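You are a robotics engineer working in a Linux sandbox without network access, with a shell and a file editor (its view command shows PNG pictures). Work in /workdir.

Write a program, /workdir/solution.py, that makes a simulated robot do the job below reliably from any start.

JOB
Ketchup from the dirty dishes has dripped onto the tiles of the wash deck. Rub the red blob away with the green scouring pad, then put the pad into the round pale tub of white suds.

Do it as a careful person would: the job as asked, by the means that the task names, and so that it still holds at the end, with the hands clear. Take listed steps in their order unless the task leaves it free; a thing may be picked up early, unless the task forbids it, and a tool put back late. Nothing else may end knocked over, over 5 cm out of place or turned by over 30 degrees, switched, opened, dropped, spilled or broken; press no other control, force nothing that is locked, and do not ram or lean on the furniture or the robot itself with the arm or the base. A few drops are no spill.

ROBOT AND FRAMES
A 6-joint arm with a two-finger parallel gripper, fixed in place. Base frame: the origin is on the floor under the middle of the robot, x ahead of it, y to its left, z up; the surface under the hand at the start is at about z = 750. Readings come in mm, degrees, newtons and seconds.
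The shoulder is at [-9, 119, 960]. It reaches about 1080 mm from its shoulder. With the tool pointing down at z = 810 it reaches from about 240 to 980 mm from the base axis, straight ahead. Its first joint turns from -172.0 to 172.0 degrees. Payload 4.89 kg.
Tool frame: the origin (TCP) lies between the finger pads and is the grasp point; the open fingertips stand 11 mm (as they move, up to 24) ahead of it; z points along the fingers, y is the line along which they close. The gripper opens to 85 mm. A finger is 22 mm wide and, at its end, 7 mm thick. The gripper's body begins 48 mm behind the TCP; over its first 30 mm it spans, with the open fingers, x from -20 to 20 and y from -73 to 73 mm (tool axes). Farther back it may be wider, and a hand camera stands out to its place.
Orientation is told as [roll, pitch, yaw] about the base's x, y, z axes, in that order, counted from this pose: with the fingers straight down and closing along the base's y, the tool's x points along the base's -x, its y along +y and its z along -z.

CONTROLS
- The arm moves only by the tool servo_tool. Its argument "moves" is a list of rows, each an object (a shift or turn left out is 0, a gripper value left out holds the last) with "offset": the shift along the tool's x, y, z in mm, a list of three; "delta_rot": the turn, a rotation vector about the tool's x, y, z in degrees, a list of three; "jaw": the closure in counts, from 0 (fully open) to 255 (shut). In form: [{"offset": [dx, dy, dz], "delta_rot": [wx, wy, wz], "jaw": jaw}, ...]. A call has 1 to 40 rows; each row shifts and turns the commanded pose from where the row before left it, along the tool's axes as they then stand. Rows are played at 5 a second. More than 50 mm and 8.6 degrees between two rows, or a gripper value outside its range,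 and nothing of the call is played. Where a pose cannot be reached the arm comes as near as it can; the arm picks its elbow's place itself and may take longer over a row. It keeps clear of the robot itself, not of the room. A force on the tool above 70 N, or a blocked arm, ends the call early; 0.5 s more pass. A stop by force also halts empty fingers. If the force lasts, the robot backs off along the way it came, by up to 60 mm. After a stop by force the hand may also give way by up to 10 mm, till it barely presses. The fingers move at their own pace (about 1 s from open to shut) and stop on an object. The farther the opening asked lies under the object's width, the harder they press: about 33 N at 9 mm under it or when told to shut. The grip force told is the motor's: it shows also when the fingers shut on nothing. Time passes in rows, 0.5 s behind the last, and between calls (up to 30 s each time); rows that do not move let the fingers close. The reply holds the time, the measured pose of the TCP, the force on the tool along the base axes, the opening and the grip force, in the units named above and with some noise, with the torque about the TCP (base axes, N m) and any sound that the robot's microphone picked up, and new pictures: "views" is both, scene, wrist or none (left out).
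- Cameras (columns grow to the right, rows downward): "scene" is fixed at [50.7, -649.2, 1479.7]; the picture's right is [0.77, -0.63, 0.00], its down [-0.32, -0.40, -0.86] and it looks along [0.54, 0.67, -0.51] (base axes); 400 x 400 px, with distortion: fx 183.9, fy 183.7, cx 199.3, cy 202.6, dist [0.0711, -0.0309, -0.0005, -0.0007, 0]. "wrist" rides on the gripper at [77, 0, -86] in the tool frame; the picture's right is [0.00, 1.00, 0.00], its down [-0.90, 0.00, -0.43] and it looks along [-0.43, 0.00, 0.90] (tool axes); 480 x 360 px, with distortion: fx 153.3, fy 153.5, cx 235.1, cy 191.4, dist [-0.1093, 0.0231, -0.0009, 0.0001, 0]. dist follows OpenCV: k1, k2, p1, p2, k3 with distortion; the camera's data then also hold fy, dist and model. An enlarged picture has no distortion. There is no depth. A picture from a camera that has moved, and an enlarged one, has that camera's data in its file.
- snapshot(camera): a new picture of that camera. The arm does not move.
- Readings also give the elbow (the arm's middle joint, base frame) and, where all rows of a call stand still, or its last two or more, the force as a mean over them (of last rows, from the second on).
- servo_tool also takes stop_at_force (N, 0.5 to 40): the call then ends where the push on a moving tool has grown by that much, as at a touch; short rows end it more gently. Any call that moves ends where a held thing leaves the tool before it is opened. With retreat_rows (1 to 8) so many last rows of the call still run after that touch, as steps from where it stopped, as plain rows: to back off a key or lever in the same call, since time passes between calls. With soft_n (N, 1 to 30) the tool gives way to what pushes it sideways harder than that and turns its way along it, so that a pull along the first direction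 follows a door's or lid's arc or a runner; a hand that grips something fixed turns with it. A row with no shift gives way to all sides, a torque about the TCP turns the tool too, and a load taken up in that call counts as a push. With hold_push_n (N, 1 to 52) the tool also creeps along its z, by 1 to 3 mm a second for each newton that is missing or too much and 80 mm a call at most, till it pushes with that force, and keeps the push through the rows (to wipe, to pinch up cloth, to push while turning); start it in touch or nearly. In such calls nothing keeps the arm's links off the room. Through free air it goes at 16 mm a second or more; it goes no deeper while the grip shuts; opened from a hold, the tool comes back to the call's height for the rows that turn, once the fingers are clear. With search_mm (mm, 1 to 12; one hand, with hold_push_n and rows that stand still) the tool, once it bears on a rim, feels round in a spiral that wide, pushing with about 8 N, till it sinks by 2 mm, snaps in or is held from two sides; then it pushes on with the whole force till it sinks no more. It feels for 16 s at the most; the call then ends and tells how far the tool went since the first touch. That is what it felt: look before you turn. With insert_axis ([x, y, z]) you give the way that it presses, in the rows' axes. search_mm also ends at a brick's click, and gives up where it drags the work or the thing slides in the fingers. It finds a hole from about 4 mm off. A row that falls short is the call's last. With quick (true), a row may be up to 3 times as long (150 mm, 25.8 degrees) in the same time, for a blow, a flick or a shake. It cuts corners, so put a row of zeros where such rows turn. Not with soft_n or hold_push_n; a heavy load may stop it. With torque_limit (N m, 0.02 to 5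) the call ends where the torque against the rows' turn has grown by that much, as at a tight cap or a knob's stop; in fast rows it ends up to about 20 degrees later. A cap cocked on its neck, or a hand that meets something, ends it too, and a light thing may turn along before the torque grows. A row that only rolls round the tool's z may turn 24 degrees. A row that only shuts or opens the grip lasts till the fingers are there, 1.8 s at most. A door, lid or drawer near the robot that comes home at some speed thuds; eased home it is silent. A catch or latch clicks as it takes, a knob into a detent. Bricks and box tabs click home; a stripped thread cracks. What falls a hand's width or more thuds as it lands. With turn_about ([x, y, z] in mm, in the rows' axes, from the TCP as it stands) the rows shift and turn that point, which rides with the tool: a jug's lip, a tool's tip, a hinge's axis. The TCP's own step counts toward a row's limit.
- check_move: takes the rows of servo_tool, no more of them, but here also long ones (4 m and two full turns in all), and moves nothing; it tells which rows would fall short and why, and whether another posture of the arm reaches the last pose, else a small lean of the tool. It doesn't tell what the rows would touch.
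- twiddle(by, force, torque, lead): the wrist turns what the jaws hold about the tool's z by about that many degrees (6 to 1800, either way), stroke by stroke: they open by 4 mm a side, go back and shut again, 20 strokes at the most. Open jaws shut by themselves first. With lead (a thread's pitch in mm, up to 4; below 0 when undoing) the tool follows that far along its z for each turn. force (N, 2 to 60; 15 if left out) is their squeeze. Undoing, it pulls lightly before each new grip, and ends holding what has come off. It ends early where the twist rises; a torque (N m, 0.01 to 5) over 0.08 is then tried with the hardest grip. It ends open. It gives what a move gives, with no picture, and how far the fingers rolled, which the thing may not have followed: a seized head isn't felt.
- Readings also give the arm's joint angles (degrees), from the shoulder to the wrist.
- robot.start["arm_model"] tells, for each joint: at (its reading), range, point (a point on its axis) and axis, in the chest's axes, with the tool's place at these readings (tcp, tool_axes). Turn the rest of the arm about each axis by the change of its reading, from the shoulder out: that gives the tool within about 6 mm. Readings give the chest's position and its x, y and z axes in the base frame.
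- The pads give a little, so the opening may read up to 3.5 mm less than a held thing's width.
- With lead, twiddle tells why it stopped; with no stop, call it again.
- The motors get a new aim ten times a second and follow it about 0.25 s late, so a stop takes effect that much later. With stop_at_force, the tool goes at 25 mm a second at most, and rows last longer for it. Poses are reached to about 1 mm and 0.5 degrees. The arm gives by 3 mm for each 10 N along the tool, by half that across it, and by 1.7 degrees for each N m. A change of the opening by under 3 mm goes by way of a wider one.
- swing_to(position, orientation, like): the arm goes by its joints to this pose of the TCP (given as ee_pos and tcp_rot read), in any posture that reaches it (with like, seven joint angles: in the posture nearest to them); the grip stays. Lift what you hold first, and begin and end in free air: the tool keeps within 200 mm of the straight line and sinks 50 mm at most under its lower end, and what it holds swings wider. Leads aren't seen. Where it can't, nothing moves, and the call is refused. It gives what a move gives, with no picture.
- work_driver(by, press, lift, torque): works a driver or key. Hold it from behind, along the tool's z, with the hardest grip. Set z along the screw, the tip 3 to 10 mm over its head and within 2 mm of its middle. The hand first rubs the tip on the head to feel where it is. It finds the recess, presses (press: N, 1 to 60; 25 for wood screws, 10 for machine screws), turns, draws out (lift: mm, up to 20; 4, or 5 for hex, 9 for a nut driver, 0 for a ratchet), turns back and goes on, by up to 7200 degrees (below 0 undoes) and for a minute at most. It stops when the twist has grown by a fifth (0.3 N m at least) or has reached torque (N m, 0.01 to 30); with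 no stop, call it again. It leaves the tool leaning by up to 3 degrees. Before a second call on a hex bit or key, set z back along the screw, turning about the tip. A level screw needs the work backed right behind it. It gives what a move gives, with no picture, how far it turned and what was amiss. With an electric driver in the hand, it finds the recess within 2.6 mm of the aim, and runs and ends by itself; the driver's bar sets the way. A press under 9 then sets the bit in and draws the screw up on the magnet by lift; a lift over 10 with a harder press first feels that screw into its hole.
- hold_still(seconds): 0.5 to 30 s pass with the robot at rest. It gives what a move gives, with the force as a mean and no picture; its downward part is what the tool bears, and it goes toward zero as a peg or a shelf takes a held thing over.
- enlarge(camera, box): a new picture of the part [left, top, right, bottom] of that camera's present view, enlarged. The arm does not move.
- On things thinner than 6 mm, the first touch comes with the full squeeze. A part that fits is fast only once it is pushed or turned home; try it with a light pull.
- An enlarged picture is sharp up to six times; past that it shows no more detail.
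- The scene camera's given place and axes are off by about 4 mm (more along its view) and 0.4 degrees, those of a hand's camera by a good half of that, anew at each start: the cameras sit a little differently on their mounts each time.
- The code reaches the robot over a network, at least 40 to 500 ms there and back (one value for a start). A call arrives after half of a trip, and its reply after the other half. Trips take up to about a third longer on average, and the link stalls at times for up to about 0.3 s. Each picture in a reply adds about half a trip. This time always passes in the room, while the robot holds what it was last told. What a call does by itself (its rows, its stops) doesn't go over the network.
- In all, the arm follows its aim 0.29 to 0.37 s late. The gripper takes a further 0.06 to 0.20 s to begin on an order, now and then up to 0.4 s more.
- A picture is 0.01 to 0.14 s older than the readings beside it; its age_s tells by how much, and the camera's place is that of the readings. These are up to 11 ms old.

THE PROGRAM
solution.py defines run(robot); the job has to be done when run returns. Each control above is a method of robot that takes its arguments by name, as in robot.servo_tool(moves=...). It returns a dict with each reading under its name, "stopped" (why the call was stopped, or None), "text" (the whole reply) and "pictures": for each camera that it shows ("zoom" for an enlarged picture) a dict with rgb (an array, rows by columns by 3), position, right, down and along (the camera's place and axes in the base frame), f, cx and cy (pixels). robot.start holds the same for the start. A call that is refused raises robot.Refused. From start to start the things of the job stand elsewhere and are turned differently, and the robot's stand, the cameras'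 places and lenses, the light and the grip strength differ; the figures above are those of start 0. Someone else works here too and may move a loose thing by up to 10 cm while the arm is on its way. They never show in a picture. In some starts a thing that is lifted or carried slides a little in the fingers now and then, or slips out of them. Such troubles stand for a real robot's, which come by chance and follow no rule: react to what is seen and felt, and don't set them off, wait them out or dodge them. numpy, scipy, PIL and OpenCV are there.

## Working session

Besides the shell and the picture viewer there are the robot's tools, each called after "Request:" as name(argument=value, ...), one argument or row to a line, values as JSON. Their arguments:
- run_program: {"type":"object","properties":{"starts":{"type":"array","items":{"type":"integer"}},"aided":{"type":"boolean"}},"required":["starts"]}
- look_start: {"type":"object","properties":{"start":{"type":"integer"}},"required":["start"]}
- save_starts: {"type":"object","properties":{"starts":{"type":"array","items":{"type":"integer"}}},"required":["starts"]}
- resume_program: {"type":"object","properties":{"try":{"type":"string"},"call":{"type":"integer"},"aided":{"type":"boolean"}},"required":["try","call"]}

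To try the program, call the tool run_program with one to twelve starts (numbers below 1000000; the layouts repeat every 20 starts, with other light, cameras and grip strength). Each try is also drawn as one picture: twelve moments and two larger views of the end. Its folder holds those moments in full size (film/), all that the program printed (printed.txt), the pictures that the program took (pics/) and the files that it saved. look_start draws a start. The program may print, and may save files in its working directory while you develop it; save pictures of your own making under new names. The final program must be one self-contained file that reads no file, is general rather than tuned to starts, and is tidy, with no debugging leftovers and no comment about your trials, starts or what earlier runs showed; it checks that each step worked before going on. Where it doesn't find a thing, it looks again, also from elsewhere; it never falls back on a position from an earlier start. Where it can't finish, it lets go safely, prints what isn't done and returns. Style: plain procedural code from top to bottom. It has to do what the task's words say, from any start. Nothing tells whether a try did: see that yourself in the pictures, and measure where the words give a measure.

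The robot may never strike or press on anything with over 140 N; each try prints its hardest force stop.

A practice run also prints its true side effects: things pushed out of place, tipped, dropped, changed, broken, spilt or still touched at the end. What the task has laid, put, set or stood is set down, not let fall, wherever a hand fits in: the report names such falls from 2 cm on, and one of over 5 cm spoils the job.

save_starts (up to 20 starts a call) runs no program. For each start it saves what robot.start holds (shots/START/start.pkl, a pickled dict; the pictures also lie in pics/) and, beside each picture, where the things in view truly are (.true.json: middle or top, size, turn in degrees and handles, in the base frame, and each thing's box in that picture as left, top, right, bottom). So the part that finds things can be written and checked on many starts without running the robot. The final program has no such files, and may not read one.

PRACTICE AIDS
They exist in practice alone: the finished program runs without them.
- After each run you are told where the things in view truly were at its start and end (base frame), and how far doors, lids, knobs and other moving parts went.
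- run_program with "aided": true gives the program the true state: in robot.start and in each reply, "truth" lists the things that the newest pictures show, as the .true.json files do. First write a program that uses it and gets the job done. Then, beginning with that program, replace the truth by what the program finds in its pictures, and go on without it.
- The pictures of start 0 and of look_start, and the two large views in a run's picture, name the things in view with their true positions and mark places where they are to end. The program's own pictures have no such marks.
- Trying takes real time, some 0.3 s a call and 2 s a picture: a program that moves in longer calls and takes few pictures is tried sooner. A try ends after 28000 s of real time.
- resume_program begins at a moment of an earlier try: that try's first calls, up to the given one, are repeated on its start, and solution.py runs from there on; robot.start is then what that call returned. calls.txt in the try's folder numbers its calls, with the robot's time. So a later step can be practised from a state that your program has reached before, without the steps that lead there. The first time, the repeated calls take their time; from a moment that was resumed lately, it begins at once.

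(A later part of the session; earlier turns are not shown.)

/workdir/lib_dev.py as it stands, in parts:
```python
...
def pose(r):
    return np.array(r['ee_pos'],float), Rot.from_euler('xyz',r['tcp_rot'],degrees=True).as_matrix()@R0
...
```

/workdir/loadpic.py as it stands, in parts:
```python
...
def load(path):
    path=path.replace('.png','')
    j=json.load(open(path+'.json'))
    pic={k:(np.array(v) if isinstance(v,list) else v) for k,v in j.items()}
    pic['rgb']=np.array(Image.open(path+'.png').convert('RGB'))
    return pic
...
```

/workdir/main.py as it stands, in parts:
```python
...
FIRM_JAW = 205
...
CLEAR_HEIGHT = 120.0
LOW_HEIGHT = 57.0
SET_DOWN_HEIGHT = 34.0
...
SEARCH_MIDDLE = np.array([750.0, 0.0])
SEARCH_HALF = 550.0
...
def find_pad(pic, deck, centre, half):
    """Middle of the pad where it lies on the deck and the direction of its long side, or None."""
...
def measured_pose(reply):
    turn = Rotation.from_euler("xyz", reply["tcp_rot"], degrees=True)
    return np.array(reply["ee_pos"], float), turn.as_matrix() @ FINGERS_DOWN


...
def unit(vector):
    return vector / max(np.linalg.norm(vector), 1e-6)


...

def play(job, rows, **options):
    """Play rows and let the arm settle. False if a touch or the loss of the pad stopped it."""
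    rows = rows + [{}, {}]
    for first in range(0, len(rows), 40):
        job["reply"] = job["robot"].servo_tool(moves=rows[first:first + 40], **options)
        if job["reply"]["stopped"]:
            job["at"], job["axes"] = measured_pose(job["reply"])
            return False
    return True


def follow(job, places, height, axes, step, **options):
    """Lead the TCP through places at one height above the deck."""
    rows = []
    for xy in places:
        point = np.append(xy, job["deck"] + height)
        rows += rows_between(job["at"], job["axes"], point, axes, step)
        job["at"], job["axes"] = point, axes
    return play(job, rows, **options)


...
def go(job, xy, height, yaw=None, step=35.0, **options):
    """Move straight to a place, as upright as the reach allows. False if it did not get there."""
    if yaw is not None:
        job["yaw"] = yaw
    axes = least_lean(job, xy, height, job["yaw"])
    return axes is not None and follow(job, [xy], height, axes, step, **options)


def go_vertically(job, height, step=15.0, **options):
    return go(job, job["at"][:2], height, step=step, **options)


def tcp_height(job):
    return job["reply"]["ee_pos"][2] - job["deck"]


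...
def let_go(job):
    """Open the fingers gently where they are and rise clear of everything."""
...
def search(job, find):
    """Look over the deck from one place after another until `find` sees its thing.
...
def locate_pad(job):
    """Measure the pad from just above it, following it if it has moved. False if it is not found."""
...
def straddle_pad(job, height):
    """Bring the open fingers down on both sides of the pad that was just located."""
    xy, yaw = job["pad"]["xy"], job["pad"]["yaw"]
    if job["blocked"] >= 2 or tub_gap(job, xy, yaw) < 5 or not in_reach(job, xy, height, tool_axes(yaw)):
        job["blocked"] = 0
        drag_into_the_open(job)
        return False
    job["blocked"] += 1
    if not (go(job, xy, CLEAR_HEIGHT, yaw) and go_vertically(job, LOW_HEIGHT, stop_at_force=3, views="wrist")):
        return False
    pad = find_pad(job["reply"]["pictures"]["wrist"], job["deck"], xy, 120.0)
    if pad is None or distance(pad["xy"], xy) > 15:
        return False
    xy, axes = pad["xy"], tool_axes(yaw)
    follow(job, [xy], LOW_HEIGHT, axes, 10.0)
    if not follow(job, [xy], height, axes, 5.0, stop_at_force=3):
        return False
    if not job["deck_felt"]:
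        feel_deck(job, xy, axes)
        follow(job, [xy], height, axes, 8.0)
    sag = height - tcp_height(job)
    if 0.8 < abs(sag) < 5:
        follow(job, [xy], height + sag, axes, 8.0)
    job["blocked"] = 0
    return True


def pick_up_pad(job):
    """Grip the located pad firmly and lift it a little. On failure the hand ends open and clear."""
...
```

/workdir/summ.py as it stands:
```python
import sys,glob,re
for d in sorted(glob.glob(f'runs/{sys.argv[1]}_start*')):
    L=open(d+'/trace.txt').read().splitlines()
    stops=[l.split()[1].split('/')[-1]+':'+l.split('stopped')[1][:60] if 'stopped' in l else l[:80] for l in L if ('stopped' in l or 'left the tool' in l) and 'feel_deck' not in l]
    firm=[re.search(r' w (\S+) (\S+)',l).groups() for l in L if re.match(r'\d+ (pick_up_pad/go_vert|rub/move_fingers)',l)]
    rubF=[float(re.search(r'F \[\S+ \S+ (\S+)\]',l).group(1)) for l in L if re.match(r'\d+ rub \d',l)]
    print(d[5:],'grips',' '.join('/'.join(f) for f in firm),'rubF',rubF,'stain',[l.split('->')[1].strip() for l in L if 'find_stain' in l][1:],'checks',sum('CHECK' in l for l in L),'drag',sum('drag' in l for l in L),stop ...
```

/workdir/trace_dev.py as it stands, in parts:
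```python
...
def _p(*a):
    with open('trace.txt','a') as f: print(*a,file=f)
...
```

View /workdir/v/m.png

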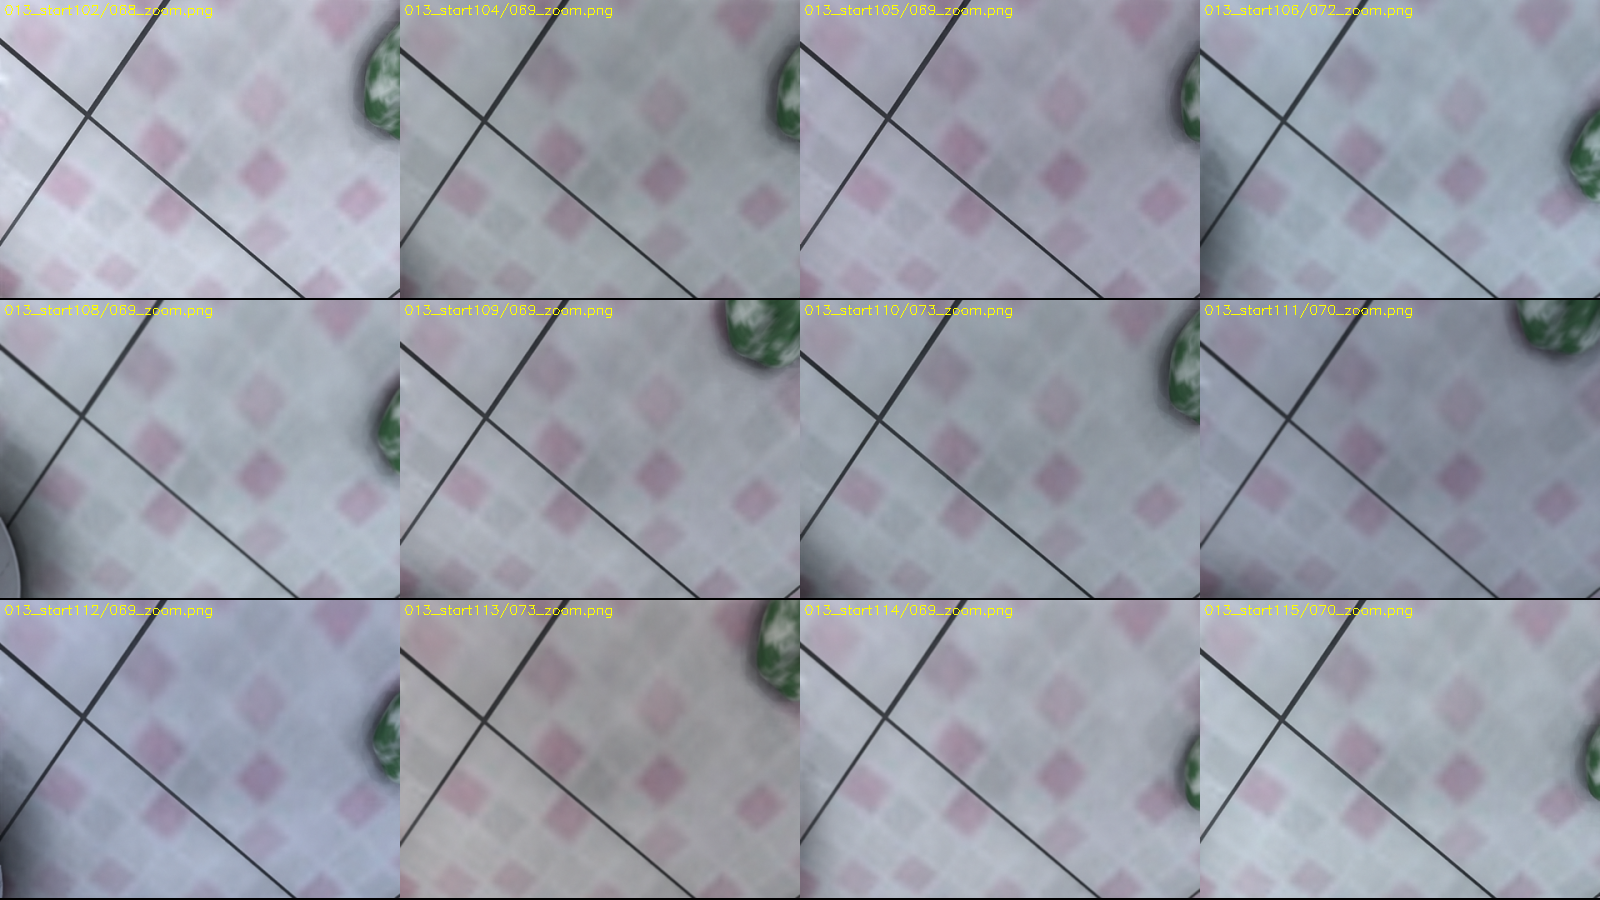

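```bash
cd /workdir && sed -i "s/if re.match(r'\\\\d+ (pick_up_pad\/go_vert|rub\/move_fingers)',l)\]/if re.match(r'\\\\d+ (pick_up_pad\/go_vert|rub\/move_fingers)',l) and 'CHECK' not in l]/" summ.py && python3 summ.py 013 | tail -6; sed -n 9,52p runs/013_start106/trace.txt | cut -c1-200
```

```text
013_start110 grips 18.3/7.8 30.7/3.6 18.2/7.4 rubF [3.87, 3.09, 3.07, 3.35] stain ['None'] checks 3 drag 0 [] Done: the
013_start111 grips 19.1/7.4 30.9/4.1 18.8/8.1 rubF [3.25, 2.74, 2.35, 2.9] stain ['None'] checks 0 drag 0 [] Done: the
013_start112 grips 17.8/7.3 30.9/4.3 18.1/8.2 rubF [3.09, 2.7, 2.69, 3.24] stain ['None'] checks 0 drag 0 [] Done: the
013_start113 grips 19.3/7.2 31.3/3.3 19.2/6.8 rubF [3.05, 2.97, 3.08, 2.75] stain ['None'] checks 3 drag 0 [] Done: the
013_start114 grips 19.4/7.4 32.2/3.9 19.6/7.7 rubF [2.47, 1.96, 1.99, 2.05] stain ['None'] checks 0 drag 0 [] Done: the
013_start115 grips 18.4/8.0 30.7/3.6 18.4/8.0 rubF [2.92, 2.24, 2.0, 2.08] stain ['None'] checks 0 drag 0 [] Done: the
11 locate_pad 11.8 [931.2, 248.0, 869.8] [-0.2, 0.2, -10.7] F [0.0, 0.11, 0.96] w 85.2 0.0   
    find_tub -> None
    find_pad -> {'xy': array([952.9, 254.3]), 'yaw': np.float64(-17.69541349792044)}
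14 pick_up_pad/straddle_pad/least_lean/in_reach CHECK would fall short: row 1 (row 1: joint 3 at its end (1 is at the shoulder); short by 14.0 mm and 4.0 degrees; no clear posture reaches the last pos
16 pick_up_pad/straddle_pad 13.9 [953.2, 254.7, 870.1] [4.3, -6.7, -17.9] F [0.45, 0.18, -0.28] w 85.2 0.0   
17 pick_up_pad/straddle_pad/go_vertically/least_lean/in_reach CHECK would fall short: row 1 (row 1: joint 3 at its end (1 is at the shoulder); short by 10.0 mm and 2.0 degrees; no clear posture reache
19 pick_up_pad/straddle_pad/go_vertically 17.7 [952.7, 254.4, 807.3] [4.3, -6.7, -17.9] F [0.23, -0.09, -0.07] w 85.2 0.1   
    find_pad -> {'xy': array([953.3, 254.1]), 'yaw': np.float64(-19.49340217253475)}
20 pick_up_pad/straddle_pad 19.4 [952.9, 254.2, 806.9] [0.7, -1.5, -17.6] F [-0.72, -0.07, 0.43] w 85.2 0.1   
21 pick_up_pad/straddle_pad 21.9 [954.0, 253.2, 775.1] [0.7, -1.5, -17.6] F [-0.04, 0.1, 0.03] w 85.2 0.0   
22 pick_up_pad/straddle_pad/feel_deck 24.3 [953.6, 253.9, 761.5] [0.6, -1.5, -17.6] F [-1.1, -0.8, 0.4] w 85.2 0.1 stopped in row 9: the force on the tool changed by as much as was asked; the commande
23 pick_up_pad/straddle_pad 25.5 [951.7, 254.3, 770.8] [0.5, -0.4, -17.6] F [0.0, 0.5, 0.2] w 85.2 0.0   
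24 pick_up_pad/straddle_pad 26.9 [951.6, 253.9, 776.5] [0.5, -0.4, -17.6] F [-0.22, 0.01, 0.18] w 85.2 0.1   
25 pick_up_pad/move_fingers 31.5 [951.8, 254.4, 775.6] [0.6, -0.4, -17.6] F [0.0, 0.26, 0.37] w 18.4 8.0   
27 pick_up_pad/go_vertically 33.7 [950.7, 253.8, 803.5] [0.7, -0.6, -17.6] F [-0.48, -0.21, 0.11] w 18.4 7.9   
29 lay_pad_on 44.1 [746.4, 148.7, 800.7] [0.8, -0.4, -47.6] F [-0.02, -0.31, 0.0] w 18.4 7.7   
31 lay_pad_on/set_down/go_vertically 46.5 [748.3, 149.7, 776.8] [0.7, -0.4, -47.6] F [-0.14, 0.08, -0.02] w 18.4 7.4   
32 lay_pad_on/set_down/let_go/move_fingers 49.8 [748.3, 149.7, 776.9] [0.7, -0.4, -47.6] F [0.04, -0.04, 0.08] w 85.2 0.1   
34 lay_pad_on/set_down/let_go/go_vertically 52.3 [747.7, 148.3, 863.8] [0.7, -0.4, -47.6] F [-0.39, -0.09, -0.03] w 85.2 0.1   
36 locate_pad 53.8 [729.1, 146.1, 864.6] [0.7, -0.4, -47.6] F [-0.42, -0.11, -0.04] w 85.2 0.1   
    find_tub -> None
    find_pad -> {'xy': array([745.8, 145.2]), 'yaw': np.float64(-48.08834012342549)}
40 rub/straddle_pad 55.6 [744.7, 146.4, 865.4] [0.7, -0.4, -48.1] F [0.38, -0.01, 0.0] w 85.2 0.0   
42 rub/straddle_pad/go_vertically 59.4 [744.4, 145.4, 801.6] [0.8, -0.4, -48.1] F [0.12, -0.14, 0.08] w 85.2 0.0   
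    find_pad -> {'xy': array([746.1, 144.8]), 'yaw': np.float64(-48.80097547529127)}
43 rub/straddle_pad 60.9 [744.4, 145.5, 801.6] [0.8, -0.4, -48.1] F [0.16, 0.07, 0.34] w 85.2 0.0   
44 rub/straddle_pad 63.0 [744.7, 145.4, 777.4] [0.8, -0.4, -48.1] F [0.1, 0.19, -0.15] w 85.2 0.0   
45 rub/move_fingers 66.6 [745.2, 145.7, 777.7] [0.4, -0.4, -48.1] F [0.32, 0.29, 0.88] w 32.0 4.9   
46 rub 73.1 [756.1, 149.4, 775.6] [0.4, -0.4, -48.1] F [-0.43, -0.27, 1.1] w 31.4 4.6   
47 rub 83.6 [767.3, 148.7, 774.5] [0.4, -0.4, -48.1] F [-0.12, -0.36, 0.79] w 31.4 4.1   
48 rub 99.1 [776.2, 149.1, 774.8] [0.4, -0.4, -48.1] F [-0.07, -0.49, 0.72] w 31.4 4.4   
49 rub 105.7 [728.1, 276.6, 775.9] [0.4, -0.4, -48.1] F [0.16, -0.2, 0.8] w 31.4 3.8   
51 rub/go_vertically 107.2 [729.0, 277.0, 778.5] [0.4, -0.4, -48.1] F [-0.06, -0.38, -0.04] w 31.4 4.3   
52 rub/let_go/move_fingers 110.5 [729.0, 277.0, 778.7] [0.4, -0.4, -48.1] F [0.17, -0.05, 0.05] w 85.3 0.1   
54 rub/let_go/go_vertically 113.0 [728.1, 275.7, 864.7] [0.4, -0.4, -48.1] F [-0.1, 0.08, -0.02] w 85.3 0.1   
56 inspect_tiles 115.7 [786.1, 146.9, 863.4] [0.4, -0.6, 0.1] F [0.04, -0.07, 0.03] w 85.3 0.1   
    find_tub -> [781.5 -61. ]
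    find_stain -> None
59 search 118.8 [785.7, 38.9, 1078.4] [0.9, -8.4, 0.1] F [0.0, -0.28, 0.46] w 85.3 0.0   
    find_tub -> [779.5 -60.5]
    pad_lies_in_tub -> False
62 locate_pad 123.5 [708.0, 268.7, 864.4] [0.5, -0.2, -48.1] F [0.08, 0.62, -0.53] w 85.3 0.0   
    find_tub -> None
    find_pad -> {'xy': array([725.1, 273.4]), 'yaw': np.float64(-46.95084474996298)}
```

```bash
cd /workdir && sed -n 20,34p runs/013_start106/calls.txt | cut -c1-420; sed -n 16,26p runs/013_start113/trace.txt | cut -c1-160
```

```text
20 19.4 s servo_tool
21 21.9 s servo_tool
22 24.3 s servo_tool
23 25.5 s servo_tool
24 26.9 s servo_tool
25 31.5 s servo_tool
26 31.5 s check_move
27 33.7 s servo_tool
28 33.7 s check_move
29 44.1 s servo_tool
30 44.3 s check_move
31 46.5 s servo_tool
32 49.8 s servo_tool
33 49.9 s check_move
34 52.3 s servo_tool
    find_pad -> {'xy': array([951.2, 257.9]), 'yaw': np.float64(-20.40927772083355)}
20 pick_up_pad/straddle_pad 20.7 [950.8, 257.4, 807.4] [0.7, -1.2, -18.5] F [-0.64, -0.41, 0.43] w 85.2 0.1   
21 pick_up_pad/straddle_pad 23.2 [952.0, 257.7, 774.7] [0.7, -1.1, -18.5] F [-0.15, 0.02, -0.31] w 85.2 0.1   
22 pick_up_pad/straddle_pad/feel_deck 25.5 [951.5, 257.4, 761.5] [0.6, -1.1, -18.5] F [-0.1, -0.7, 1.8] w 85.2 0.4 stopped in row 9: the force on the tool chang
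23 pick_up_pad/straddle_pad 27.2 [950.5, 257.6, 775.2] [0.4, -0.5, -18.6] F [-0.12, -0.05, -0.03] w 85.2 0.1   
24 pick_up_pad/move_fingers 31.3 [950.6, 257.7, 775.4] [0.4, -0.5, -18.1] F [-0.08, -0.12, 0.29] w 19.5 7.3   
25 pick_up_pad/go_vertically/least_lean/in_reach CHECK would fall short: row 1 (row 1: joint 3 at its end (1 is at the shoulder); short by 11.0 mm and 0.0 degre
27 pick_up_pad/go_vertically 33.4 [951.6, 258.3, 807.9] [4.7, -6.9, -18.3] F [-0.09, -0.08, -0.06] w 19.3 7.2   
29 lay_pad_on 43.9 [747.1, 152.2, 807.5] [0.3, -0.2, -18.1] F [0.11, -0.06, 0.12] w 19.3 7.7   
31 lay_pad_on/set_down/go_vertically 46.1 [747.3, 152.3, 783.8] [0.3, -0.2, -18.1] F [0.6, -0.11, 0.13] w 19.3 7.9   
32 lay_pad_on/set_down/let_go/move_fingers 49.5 [747.3, 152.4, 783.9] [0.3, -0.2, -18.1] F [0.12, 0.06, -0.11] w 85.1 0.0   
```

```bash
cd /workdir && python3 - <<'EOF'
s=open('main.py').read()
old=s[s.index("def play(job"):s.index("def follow(job")]
new='''def play(job, rows, **options):
    """Play rows and let the arm settle. False if a touch or the loss of the pad stopped it.

    Where the arm ends farther from its aim than its own play explains, the next move starts from
    the measured pose.
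    """
    rows = rows + [{}, {}]
    for first in range(0, len(rows), 40):
        job["reply"] = job["robot"].servo_tool(moves=rows[first:first + 40], **options)
        if job["reply"]["stopped"]:
            break
    at, axes = measured_pose(job["reply"])
    slack = 0.0 if job["reply"]["stopped"] else 1.5
    job["at"] = np.clip(job["at"], at - slack, at + slack)
    if np.degrees(Rotation.from_matrix(job["axes"].T @ axes).magnitude()) > 0.7:
        job["axes"] = axes
    return not job["reply"]["stopped"]


'''
s=s.replace(old,new)
s=s.replace('''    sag = height - tcp_height(job)
    if 0.8 < abs(sag) < 5:
        follow(job, [xy], height + sag, axes, 8.0)
''','''    if abs(tcp_height(job) - height) > 0.8:
        job["at"][2] = job["reply"]["ee_pos"][2]
        follow(job, [xy], height, axes, 8.0)
''')
open('main.py','w').write(s)
EOF
cat > fault_dev.py <<'EOF'


# ---- DEV FAULTS (scenario chosen by a table keyed on the true tub position of the layout)
_do_job=do_job
def _prepare(job):
    job["blob"],_=search(job,find_blob); job["tub"],pic=search(job,find_tub)
    job["pad"]=find_pad(pic,job["deck"],SEARCH_MIDDLE,SEARCH_HALF)
    assert locate_pad(job) and pick_up_pad(job)
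def _put(job,xy,yaw,height=SET_DOWN_HEIGHT):
    go_vertically(job,CLEAR_HEIGHT); go(job,np.array(xy,float),CLEAR_HEIGHT,yaw,step=25.)
    go_vertically(job,height,step=5.,stop_at_force=4); let_go(job)
    job.update(blob=None,pad=None,tub=None); _p('======== SCENARIO SET')
def _once(name,before):
    f=globals()[name]; state={'n':0}
    def g(job,*a,**k):
        if state['n']==0:
            state['n']=1; _p('======== FAULT in',name)
            v=before(job,*a)
            if v is not None: return v
        return f(job,*a,**k)
    globals()[name]=g
def _drop(job):
    job["reply"]=job["robot"].servo_tool(moves=[{"jaw":90},{},{"jaw":FIRM_JAW},{},{}])
def do_job(job):
    T={t['name']:t for t in job['robot'].start['truth']}
    key=[round(v) for v in job['robot'].start['ee_pos'][:2]]
    _p('KEY',key)
    SCENARIO(job,key)
    return _do_job(job)
EOF
python3 - <<'EOF'
import pickle
for k in range(20):
    s=pickle.load(open(f'/workdir/shots/{k}/start.pkl','rb')); print(k,s['ee_pos'],end=' | ')
EOF
```

```text
0 [373.4, 336.5, 1065.5] | 1 [532.3, -183.4, 1091.0] | 2 [499.1, -187.1, 1106.1] | 3 [541.9, -144.8, 1144.2] | 4 [567.2, -106.7, 1135.7] | 5 [570.1, 99.3, 1135.1] | 6 [396.3, 456.1, 1044.2] | 7 [409.3, 199.6, 1087.8] | 8 [391.4, -235.0, 1080.2] | 9 [316.2, 303.5, 1140.1] | 10 [575.3, -225.9, 1050.2] | 11 [430.3, -100.9, 1042.8] | 12 [509.1, 149.5, 1082.9] | 13 [567.4, 60.3, 1069.9] | 14 [432.1, 422.4, 1129.6] | 15 [492.4, -156.5, 1100.1] | 16 [416.3, -149.4, 1074.0] | 17 [629.1, 109.6, 1072.9] | 18 [368.6, -301.1, 1047.7] | 19 [571.0, 53.5, 1117.2] | 
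```

```bash
cd /workdir && cat > scen1.py <<'EOF'
def SCENARIO(job,key):
    x=key[0]
    if x==373: job['blocked']=2
    if x==532: _prepare(job); _put(job,(985,285),-20,38)
    if x==396: _prepare(job); _put(job,(1040,300),10,42)
    if x==499: _prepare(job); _put(job,job['tub']+136*np.array([.2,.98]),-12)
    if x==542:
        def f(job,stain):
            go(job,(job['at'][:2]+stain)/2,LOW_HEIGHT); _drop(job)
        _once('lay_pad_on',f)
    if x==567 and key[1]<0:
        def f(job):
            go(job,job['tub']+150*unit(job['at'][:2]-job['tub']),CLEAR_HEIGHT); _drop(job)
        _once('hover_over_tub',f)
    if x==316:
        def f(job):
            go(job,job['tub']+108*unit(job['at'][:2]-job['tub']),CLEAR_HEIGHT); _drop(job)
        _once('hover_over_tub',f)
    if x==570:
        def f(job): job['tub']=job['tub']+(70,70)
        _once('lay_pad_in_tub',f)
    if x==409:
        def f(job): job['tub']=job['tub']+(-100,10)
        _once('lay_pad_in_tub',f)
    if x==391:
        def f(job): job['pad']['xy']=job['pad']['xy']+(-20,-45)
        _once('pick_up_pad',f)
    if x==430: _prepare(job); _put(job,(860,240),82)
    if x==509:
        f0=inspect_tiles; st={'n':0}
        def g(job):
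            v=f0(job); st['n']+=1
            return v+(10,58) if st['n']==1 else v
        globals()['inspect_tiles']=g
EOF
cat main.py fault_dev.py scen1.py trace_dev.py > solution.py
```

```text
(no output)
```

Request:
run_program(
  starts=[0,1,6,2,3,4,9,5,7,8,11,12],
  aided=true,
)

```text
start 0: the program ran to its end; ended at 191 s after 96 calls; force stops 0; side effects: none; picture: runs/014_start0/film.png
truly, at the start (base frame, mm): scouring pad middle [905.0, 155.0, 761.0]; soap tub middle [784.0, -229.0, 787.0], turned -2.0 degrees
truly, at the end (base frame, mm): scouring pad middle [785.0, -235.0, 797.0]; soap tub middle [784.0, -229.0, 787.0], turned -2.0 degrees; ladle middle [1074.0, 90.0, 854.0], turned -84.0 degrees; deep plate middle [1169.0, -2.0, 848.0], turned -79.0 degrees; deep plate middle [1169.0, -2.0, 844.0], turned -90.0 degrees
Done: the tiles are clean and the pad is in the tub.

start 1: the program ran to its end; ended at 254 s after 158 calls; force stops 0; side effects: none; picture: runs/014_start1/film.png
truly, at the start (base frame, mm): scouring pad middle [905.0, 205.0, 761.0]; soap tub middle [884.0, -54.0, 787.0], turned -96.0 degrees
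truly, at the end (base frame, mm): scouring pad middle [887.0, -56.0, 797.0]; soap tub middle [884.0, -54.0, 787.0], turned -96.0 degrees; ladle middle [1074.0, 140.0, 854.0], turned -84.0 degrees; deep plate middle [1169.0, 48.0, 848.0], turned -79.0 degrees; deep plate middle [1169.0, 48.0, 844.0], turned -90.0 degrees
Done: the tiles are clean and the pad is in the tub.

start 6: the program crashed; ended at 36 s after 24 calls; force stops 0; side effects: none; picture: runs/014_start6/film.png
truly, at the start (base frame, mm): scouring pad middle [955.0, 255.0, 761.0]; soap tub middle [780.0, -58.0, 787.0], turned -102.0 degrees
truly, at the end (base frame, mm): scouring pad middle [859.0, 266.0, 761.0]; soap tub middle [780.0, -58.0, 787.0], turned -102.0 degrees; ladle middle [1124.0, 190.0, 854.0], turned -84.0 degrees; wash basin middle [1210.0, 113.0, 805.0], turned -90.0 degrees; deep plate middle [1219.0, 98.0, 848.0], turned -79.0 degrees; deep plate middle [1219.0, 98.0, 844.0], turned -90.0 degrees; mixing bowl middle [1219.0, 98.0, 803.0], turned -90.0 degrees
Traceback (most recent call last):
  File "solution.py", line 674, in run
    def run(robot): _run0(_Spy(robot))
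                    ~~~~~^^^^^^^^^^^^^
  File "solution.py", line 575, in run
    undone = do_job(job)
  File "solution.py", line 609, in do_job
    SCENARIO(job,key)
    ~~~~~~~~^^^^^^^^^
  File "solution.py", line 615, in SCENARIO
    if x==396: _prepare(job); _put(job,(1040,300),10,42)
               ~~~~~~~~^^^^^
  File "solution.py", line 589, in _prepare
    assert locate_pad(job) and pick_up_pad(job)
           ^^^^^^^^^^^^^^^^^^^^^^^^^^^^^^^^^^^^
AssertionError

start 2: the program ran to its end; ended at 260 s after 125 calls; force stops 0; side effects: none; picture: runs/014_start2/film.png
truly, at the start (base frame, mm): scouring pad middle [905.0, 205.0, 761.0]; soap tub middle [818.0, -130.0, 787.0], turned 16.0 degrees
truly, at the end (base frame, mm): scouring pad middle [811.0, -161.0, 797.0]; soap tub middle [815.0, -155.0, 787.0], turned 18.0 degrees; ladle middle [1074.0, 140.0, 854.0], turned -84.0 degrees; deep plate middle [1169.0, 48.0, 848.0], turned -79.0 degrees; deep plate middle [1169.0, 48.0, 844.0], turned -90.0 degrees
Done: the tiles are clean and the pad is in the tub.

start 3: the program ran to its end; ended at 207 s after 109 calls; force stops 0; side effects: none; picture: runs/014_start3/film.png
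truly, at the start (base frame, mm): scouring pad middle [905.0, 205.0, 761.0]; soap tub middle [799.0, -122.0, 787.0], turned 174.0 degrees
truly, at the end (base frame, mm): scouring pad middle [800.0, -124.0, 797.0]; soap tub middle [799.0, -122.0, 787.0], turned 174.0 degrees; ladle middle [1074.0, 140.0, 854.0], turned -84.0 degrees; deep plate middle [1169.0, 48.0, 848.0], turned -79.0 degrees
Done: the tiles are clean and the pad is in the tub.

start 4: the program ran to its end; ended at 206 s after 85 calls; force stops 0; side effects: none; picture: runs/014_start4/film.png
truly, at the start (base frame, mm): scouring pad middle [905.0, 155.0, 761.0]; soap tub middle [793.0, -169.0, 787.0], turned -119.0 degrees
truly, at the end (base frame, mm): scouring pad middle [792.0, -158.0, 797.0]; soap tub middle [793.0, -169.0, 787.0], turned -119.0 degrees; ladle middle [1074.0, 90.0, 854.0], turned -84.0 degrees; deep plate middle [1169.0, -2.0, 848.0], turned -79.0 degrees
Done: the tiles are clean and the pad is in the tub.

start 9: the program ran to its end; ended at 183 s after 82 calls; force stops 0; side effects: none; picture: runs/014_start9/film.png
truly, at the start (base frame, mm): scouring pad middle [955.0, 205.0, 761.0]; soap tub middle [912.0, -57.0, 787.0], turned -2.0 degrees
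truly, at the end (base frame, mm): scouring pad middle [895.0, -26.0, 797.0]; soap tub middle [912.0, -57.0, 787.0], turned -2.0 degrees
Done: the tiles are clean and the pad is in the tub.

start 5: the program ran to its end; ended at 164 s after 84 calls; force stops 0; side effects: none; picture: runs/014_start5/film.png
truly, at the start (base frame, mm): scouring pad middle [905.0, 205.0, 761.0]; soap tub middle [813.0, -148.0, 787.0], turned -152.0 degrees
truly, at the end (base frame, mm): scouring pad middle [815.0, -147.0, 797.0]; soap tub middle [813.0, -148.0, 787.0], turned -152.0 degrees; ladle middle [1074.0, 140.0, 854.0], turned -84.0 degrees; deep plate middle [1169.0, 48.0, 848.0], turned -79.0 degrees
Done: the tiles are clean and the pad is in the tub.

start 7: the program ran to its end; ended at 180 s after 88 calls; force stops 0; side effects: none; picture: runs/014_start7/film.png
truly, at the start (base frame, mm): scouring pad middle [905.0, 255.0, 761.0]; soap tub middle [861.0, -104.0, 787.0], turned 22.0 degrees
truly, at the end (base frame, mm): scouring pad middle [864.0, -107.0, 797.0]; soap tub middle [861.0, -104.0, 787.0], turned 22.0 degrees
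Done: the tiles are clean and the pad is in the tub.

start 8: the program ran to its end; ended at 188 s after 95 calls; force stops 0; side effects: none; picture: runs/014_start8/film.png
truly, at the start (base frame, mm): scouring pad middle [905.0, 155.0, 761.0]; soap tub middle [748.0, -142.0, 787.0], turned 89.0 degrees
truly, at the end (base frame, mm): scouring pad middle [749.0, -143.0, 797.0]; soap tub middle [748.0, -142.0, 787.0], turned 89.0 degrees; ladle middle [1074.0, 90.0, 854.0], turned -84.0 degrees; deep plate middle [1169.0, -2.0, 848.0], turned -79.0 degrees
Done: the tiles are clean and the pad is in the tub.

start 11: the program ran to its end; ended at 239 s after 112 calls; force stops 0; side effects: none; picture: runs/014_start11/film.png
truly, at the start (base frame, mm): scouring pad middle [955.0, 205.0, 761.0]; soap tub middle [913.0, -44.0, 787.0], turned 87.0 degrees
truly, at the end (base frame, mm): scouring pad middle [906.0, -51.0, 798.0]; soap tub middle [913.0, -44.0, 787.0], turned 87.0 degrees
Done: the tiles are clean and the pad is in the tub.

start 12: the program ran to its end; ended at 282 s after 127 calls; force stops 0; side effects: none; picture: runs/014_start12/film.png
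truly, at the start (base frame, mm): scouring pad middle [905.0, 155.0, 761.0]; soap tub middle [746.0, -152.0, 787.0], turned 169.0 degrees
truly, at the end (base frame, mm): scouring pad middle [742.0, -152.0, 797.0]; soap tub middle [746.0, -152.0, 787.0], turned 169.0 degrees; ladle middle [1074.0, 90.0, 854.0], turned -84.0 degrees; deep plate middle [1169.0, -2.0, 848.0], turned -79.0 degrees
Done: the tiles are clean and the pad is in the tub.
```

```bash
cd /workdir && cut -c1-210 runs/014_start2/trace.txt | sed -n 16,62p; echo; cut -c1-230 runs/014_start6/trace.txt | sed -n 6,40p
```

```text
18 SCENARIO/_prepare/pick_up_pad/straddle_pad 28.4 [906.2, 203.8, 773.7] [-0.1, -0.1, -18.4] F [0.02, 0.08, -0.04] w 85.3 0.1    PAD[905.0, 205.0, 761.0]
19 SCENARIO/_prepare/pick_up_pad/straddle_pad 30.0 [906.3, 203.8, 775.9] [-0.1, -0.1, -18.4] F [-0.14, -0.22, 0.13] w 85.3 0.1    PAD[905.0, 205.0, 761.0]
20 SCENARIO/_prepare/pick_up_pad/move_fingers 34.0 [905.6, 203.1, 775.5] [0.0, -0.1, -18.3] F [0.13, 0.17, 0.3] w 17.7 9.1    PAD[903.0, 203.0, 766.0]
22 SCENARIO/_prepare/pick_up_pad/go_vertically 36.7 [905.9, 203.3, 807.6] [-0.1, -0.1, -18.3] F [0.05, 0.24, 0.01] w 17.7 9.0    PAD[903.0, 203.0, 798.0]
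24 SCENARIO/_put/go_vertically 39.5 [905.9, 203.3, 871.0] [-0.1, -0.1, -18.3] F [-0.07, 0.02, -0.1] w 17.7 8.7    PAD[904.0, 204.0, 861.0]
26 SCENARIO/_put 43.1 [843.9, -0.3, 870.7] [0.0, 0.0, -12.3] F [-0.27, -0.69, -0.31] w 17.7 8.8    PAD[841.0, 0.0, 861.0]
28 SCENARIO/_put/go_vertically 47.5 [844.0, 0.6, 806.3] [-0.1, 0.0, -12.3] F [-0.5, 0.4, 0.6] w 17.7 8.1 stopped in row 16: the force on the tool changed by as much as was asked; the commanded pose now lies on 
29 SCENARIO/_put/let_go/move_fingers 51.0 [844.0, -0.1, 806.7] [-0.1, -0.2, -11.8] F [0.57, 2.95, 0.1] w 84.4 0.1    PAD[850.0, -4.0, 761.0]
31 SCENARIO/_put/let_go/go_vertically 53.8 [844.1, -0.0, 872.0] [-0.1, -0.2, -11.8] F [-0.08, 0.02, 0.09] w 84.6 0.0    PAD[850.0, -4.0, 761.0]
======== SCENARIO SET
33 search 56.8 [789.4, 38.5, 1085.2] [0.5, -7.9, -0.2] F [-0.2, 0.15, 0.3] w 84.6 0.1    PAD[850.0, -4.0, 761.0]
    find_blob -> [698.3  98. ]
36 search 59.7 [789.4, 38.4, 1085.1] [0.5, -7.9, -0.2] F [0.15, 0.06, -0.24] w 84.6 0.0    PAD[850.0, -4.0, 761.0]
    find_tub -> [ 814.5 -158. ]
    find_pad -> {'xy': array([846.8,  -6.5]), 'yaw': np.float64(-23.397715270302122)}
39 inspect_tiles 64.4 [738.4, 97.2, 870.1] [-0.1, -0.1, -0.2] F [0.3, 0.1, -0.72] w 84.6 0.0    PAD[850.0, -4.0, 761.0]
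    find_tub -> [ 819. -166.]
    find_stain -> [700.8  99.2]
42 locate_pad 67.9 [827.4, -7.0, 869.5] [-0.1, 0.1, -23.3] F [0.48, -0.31, -0.04] w 84.6 0.0    PAD[850.0, -4.0, 761.0]
    find_tub -> [ 816.5 -158.5]
    find_pad -> {'xy': array([849.2,  -5. ]), 'yaw': np.float64(-24.724824605003118)}
44 pick_up_pad/straddle_pad/drag_into_the_open/move_fingers 71.5 [827.4, -6.9, 869.6] [-0.1, 0.1, -23.3] F [0.02, -0.08, 0.05] w 30.0 0.1    PAD[850.0, -4.0, 761.0]
46 pick_up_pad/straddle_pad/drag_into_the_open 76.3 [849.7, -5.4, 869.7] [0.0, 0.2, 77.3] F [0.06, -0.03, 0.09] w 30.0 0.0    PAD[850.0, -4.0, 761.0]
48 pick_up_pad/straddle_pad/drag_into_the_open 80.7 [849.9, -5.9, 806.2] [0.0, 0.2, 77.3] F [-0.25, -0.08, -0.04] w 30.0 0.1    PAD[850.0, -4.0, 761.0]
49 pick_up_pad/straddle_pad/drag_into_the_open 84.4 [850.4, -5.7, 788.3] [0.0, 0.2, 77.3] F [-0.9, -0.4, 4.8] w 30.0 0.8 stopped in row 14: the force on the tool changed by as much as was asked; the commanded p
50 pick_up_pad/straddle_pad/drag_into_the_open 90.1 [836.4, 91.8, 786.0] [-0.3, 0.5, 77.2] F [0.3, -4.4, 8.56] w 30.2 0.8    PAD[837.0, 87.0, 759.0]
52 pick_up_pad/straddle_pad/drag_into_the_open/go_vertically 93.1 [833.4, 93.4, 867.6] [0.0, 0.2, 77.3] F [-0.36, -0.08, 0.24] w 30.0 0.0    PAD[836.0, 92.0, 761.0]
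53 pick_up_pad/straddle_pad/drag_into_the_open/let_go/move_fingers 96.8 [833.4, 93.4, 867.7] [0.0, 0.2, 77.3] F [-0.17, -0.11, 0.01] w 84.9 0.1    PAD[836.0, 92.0, 761.0]
55 locate_pad 101.5 [814.5, 91.2, 868.9] [-0.2, 0.0, -24.7] F [0.22, 0.05, 0.18] w 84.9 0.0    PAD[836.0, 92.0, 761.0]
    find_tub -> [ 814. -166.]
    find_pad -> {'xy': array([835.2,  90.9]), 'yaw': np.float64(-23.487877559300763)}
59 pick_up_pad/straddle_pad 104.7 [833.3, 90.9, 868.5] [-0.2, 0.0, -23.6] F [0.2, 0.11, 0.3] w 84.9 0.2    PAD[836.0, 92.0, 761.0]
61 pick_up_pad/straddle_pad/go_vertically 109.0 [833.0, 89.9, 805.5] [-0.2, 0.0, -23.6] F [-0.01, 0.31, 0.04] w 84.9 0.1    PAD[836.0, 92.0, 761.0]
    find_pad -> {'xy': array([836.2,  90.7]), 'yaw': np.float64(-25.080592288561643)}
62 pick_up_pad/straddle_pad 110.9 [835.2, 89.3, 805.8] [-0.2, 0.0, -23.6] F [-0.13, 0.3, 0.01] w 84.9 0.0    PAD[836.0, 92.0, 761.0]
63 pick_up_pad/straddle_pad 113.7 [835.9, 90.4, 773.2] [-0.2, 0.0, -23.6] F [0.05, 0.26, -0.07] w 84.9 0.1    PAD[836.0, 92.0, 761.0]
64 pick_up_pad/straddle_pad 115.4 [836.0, 90.3, 775.0] [-0.2, 0.0, -23.6] F [-0.16, 0.11, -0.16] w 84.9 0.0    PAD[836.0, 92.0, 761.0]
65 pick_up_pad/move_fingers 119.8 [835.5, 89.9, 775.0] [-0.1, -0.1, -23.6] F [0.0, 0.07, 0.29] w 17.9 8.5    PAD[834.0, 90.0, 767.0]
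67 pick_up_pad/go_vertically 122.5 [835.9, 90.5, 806.7] [-0.1, -0.1, -23.6] F [-0.09, -0.31, 0.1] w 17.5 8.3    PAD[835.0, 90.0, 798.0]
69 lay_pad_on 129.7 [701.9, 98.4, 807.1] [-0.1, -0.1, -23.6] F [-0.21, -0.12, 0.16] w 17.5 7.8    PAD[701.0, 98.0, 798.0]
71 lay_pad_on/set_down/go_vertically 132.5 [701.1, 98.4, 783.6] [-0.1, -0.1, -23.6] F [-0.03, 0.05, -0.31] w 17.5 8.1    PAD[700.0, 98.0, 775.0]
72 lay_pad_on/set_down/let_go/move_fingers 136.1 [701.1, 98.4, 783.7] [-0.1, -0.1, -23.6] F [0.01, -0.05, -0.04] w 85.2 0.2    PAD[702.0, 94.0, 761.0]
74 lay_pad_on/set_down/let_go/go_vertically 139.2 [699.9, 98.8, 868.2] [-0.1, -0.1, -23.6] F [-0.25, 0.16, 0.2] w 85.2 0.0    PAD[702.0, 94.0, 761.0]
76 locate_pad 141.2 [680.7, 96.4, 868.3] [-0.1, -0.1, -23.6] F [-0.14, 0.17, 0.19] w 85.2 0.1    PAD[702.0, 94.0, 761.0]
    find_tub -> None
    find_pad -> {'xy': array([701.8,  93.1]), 'yaw': np.float64(-18.524003928385696)}
80 rub/straddle_pad 144.3 [701.3, 93.4, 869.4] [-0.1, -0.1, -18.7] F [0.41, 0.08, -0.08] w 85.2 0.0    PAD[702.0, 94.0, 761.0]

    find_pad -> {'xy': array([955.6, 252.6]), 'yaw': np.float64(-12.753265940683333)}
8 SCENARIO/_prepare/locate_pad 10.6 [935.5, 247.8, 868.7] [0.1, 0.0, -12.6] F [-0.52, 0.25, 0.17] w 85.2 0.0    PAD[955.0, 255.0, 761.0]
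    find_tub -> None
    find_pad -> {'xy': array([955.5, 253.8]), 'yaw': np.float64(-18.510898092527526)}
10 SCENARIO/_prepare/pick_up_pad/straddle_pad/in_reach CHECK would fall short: row 1 (row 1: joint 3 at its end (1 is at the shoulder); short by 12.0 mm and 1.0 degrees; no clear posture reaches the last pose fr
11 SCENARIO/_prepare/pick_up_pad/straddle_pad/drag_into_the_open/move_fingers 13.3 [935.5, 247.7, 868.9] [0.1, 0.0, -12.5] F [0.27, 0.15, -0.22] w 30.1 0.1    PAD[955.0, 255.0, 761.0]
12 SCENARIO/_prepare/pick_up_pad/straddle_pad/drag_into_the_open/least_lean/in_reach CHECK would fall short: row 1 (row 1: joint 3 at its end (1 is at the shoulder); short by 17.0 mm and 21.0 degrees; no clear posture reaches the 
14 SCENARIO/_prepare/pick_up_pad/straddle_pad/drag_into_the_open 15.6 [955.6, 254.0, 869.1] [0.2, -8.1, 14.8] F [0.24, 0.16, -0.07] w 30.1 0.2    PAD[955.0, 255.0, 761.0]
15 SCENARIO/_prepare/pick_up_pad/straddle_pad/drag_into_the_open/least_lean/in_reach CHECK would fall short: row 1 (row 1: joint 3 at its end (1 is at the shoulder); short by 10.0 mm and 2.0 degrees; no clear posture reaches the l
17 SCENARIO/_prepare/pick_up_pad/straddle_pad/drag_into_the_open 19.3 [954.1, 254.4, 806.2] [0.2, -8.1, 14.8] F [0.0, 0.09, -0.14] w 30.1 0.2    PAD[955.0, 255.0, 761.0]
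18 SCENARIO/_prepare/pick_up_pad/straddle_pad/drag_into_the_open 23.0 [955.0, 253.3, 785.8] [0.2, -8.4, 14.8] F [-0.2, 0.23, 7.5] w 31.0 0.9    PAD[955.0, 255.0, 759.0]
19 SCENARIO/_prepare/pick_up_pad/straddle_pad/drag_into_the_open 29.1 [857.7, 265.1, 783.7] [-0.1, -8.5, 15.0] F [4.61, -0.49, 9.35] w 35.2 2.9    PAD[865.0, 264.0, 759.0]
21 SCENARIO/_prepare/pick_up_pad/straddle_pad/drag_into_the_open/go_vertically 30.5 [855.8, 264.6, 804.7] [0.2, -5.5, 14.7] F [0.5, -0.4, -1.3] w 29.5 0.0 stopped in row 4: the held thing left the tool; the commanded pose is now t
22 SCENARIO/_prepare/pick_up_pad/straddle_pad/drag_into_the_open/let_go/move_fingers 34.0 [855.3, 264.8, 806.4] [0.2, -5.7, 14.7] F [0.05, -0.06, 0.21] w 85.1 0.1    PAD[859.0, 266.0, 761.0]
24 SCENARIO/_prepare/pick_up_pad/straddle_pad/drag_into_the_open/let_go/go_vertically 36.1 [855.3, 263.7, 872.8] [0.0, -0.1, 14.7] F [0.01, 0.06, 0.42] w 85.1 0.0    PAD[859.0, 266.0, 761.0]
```

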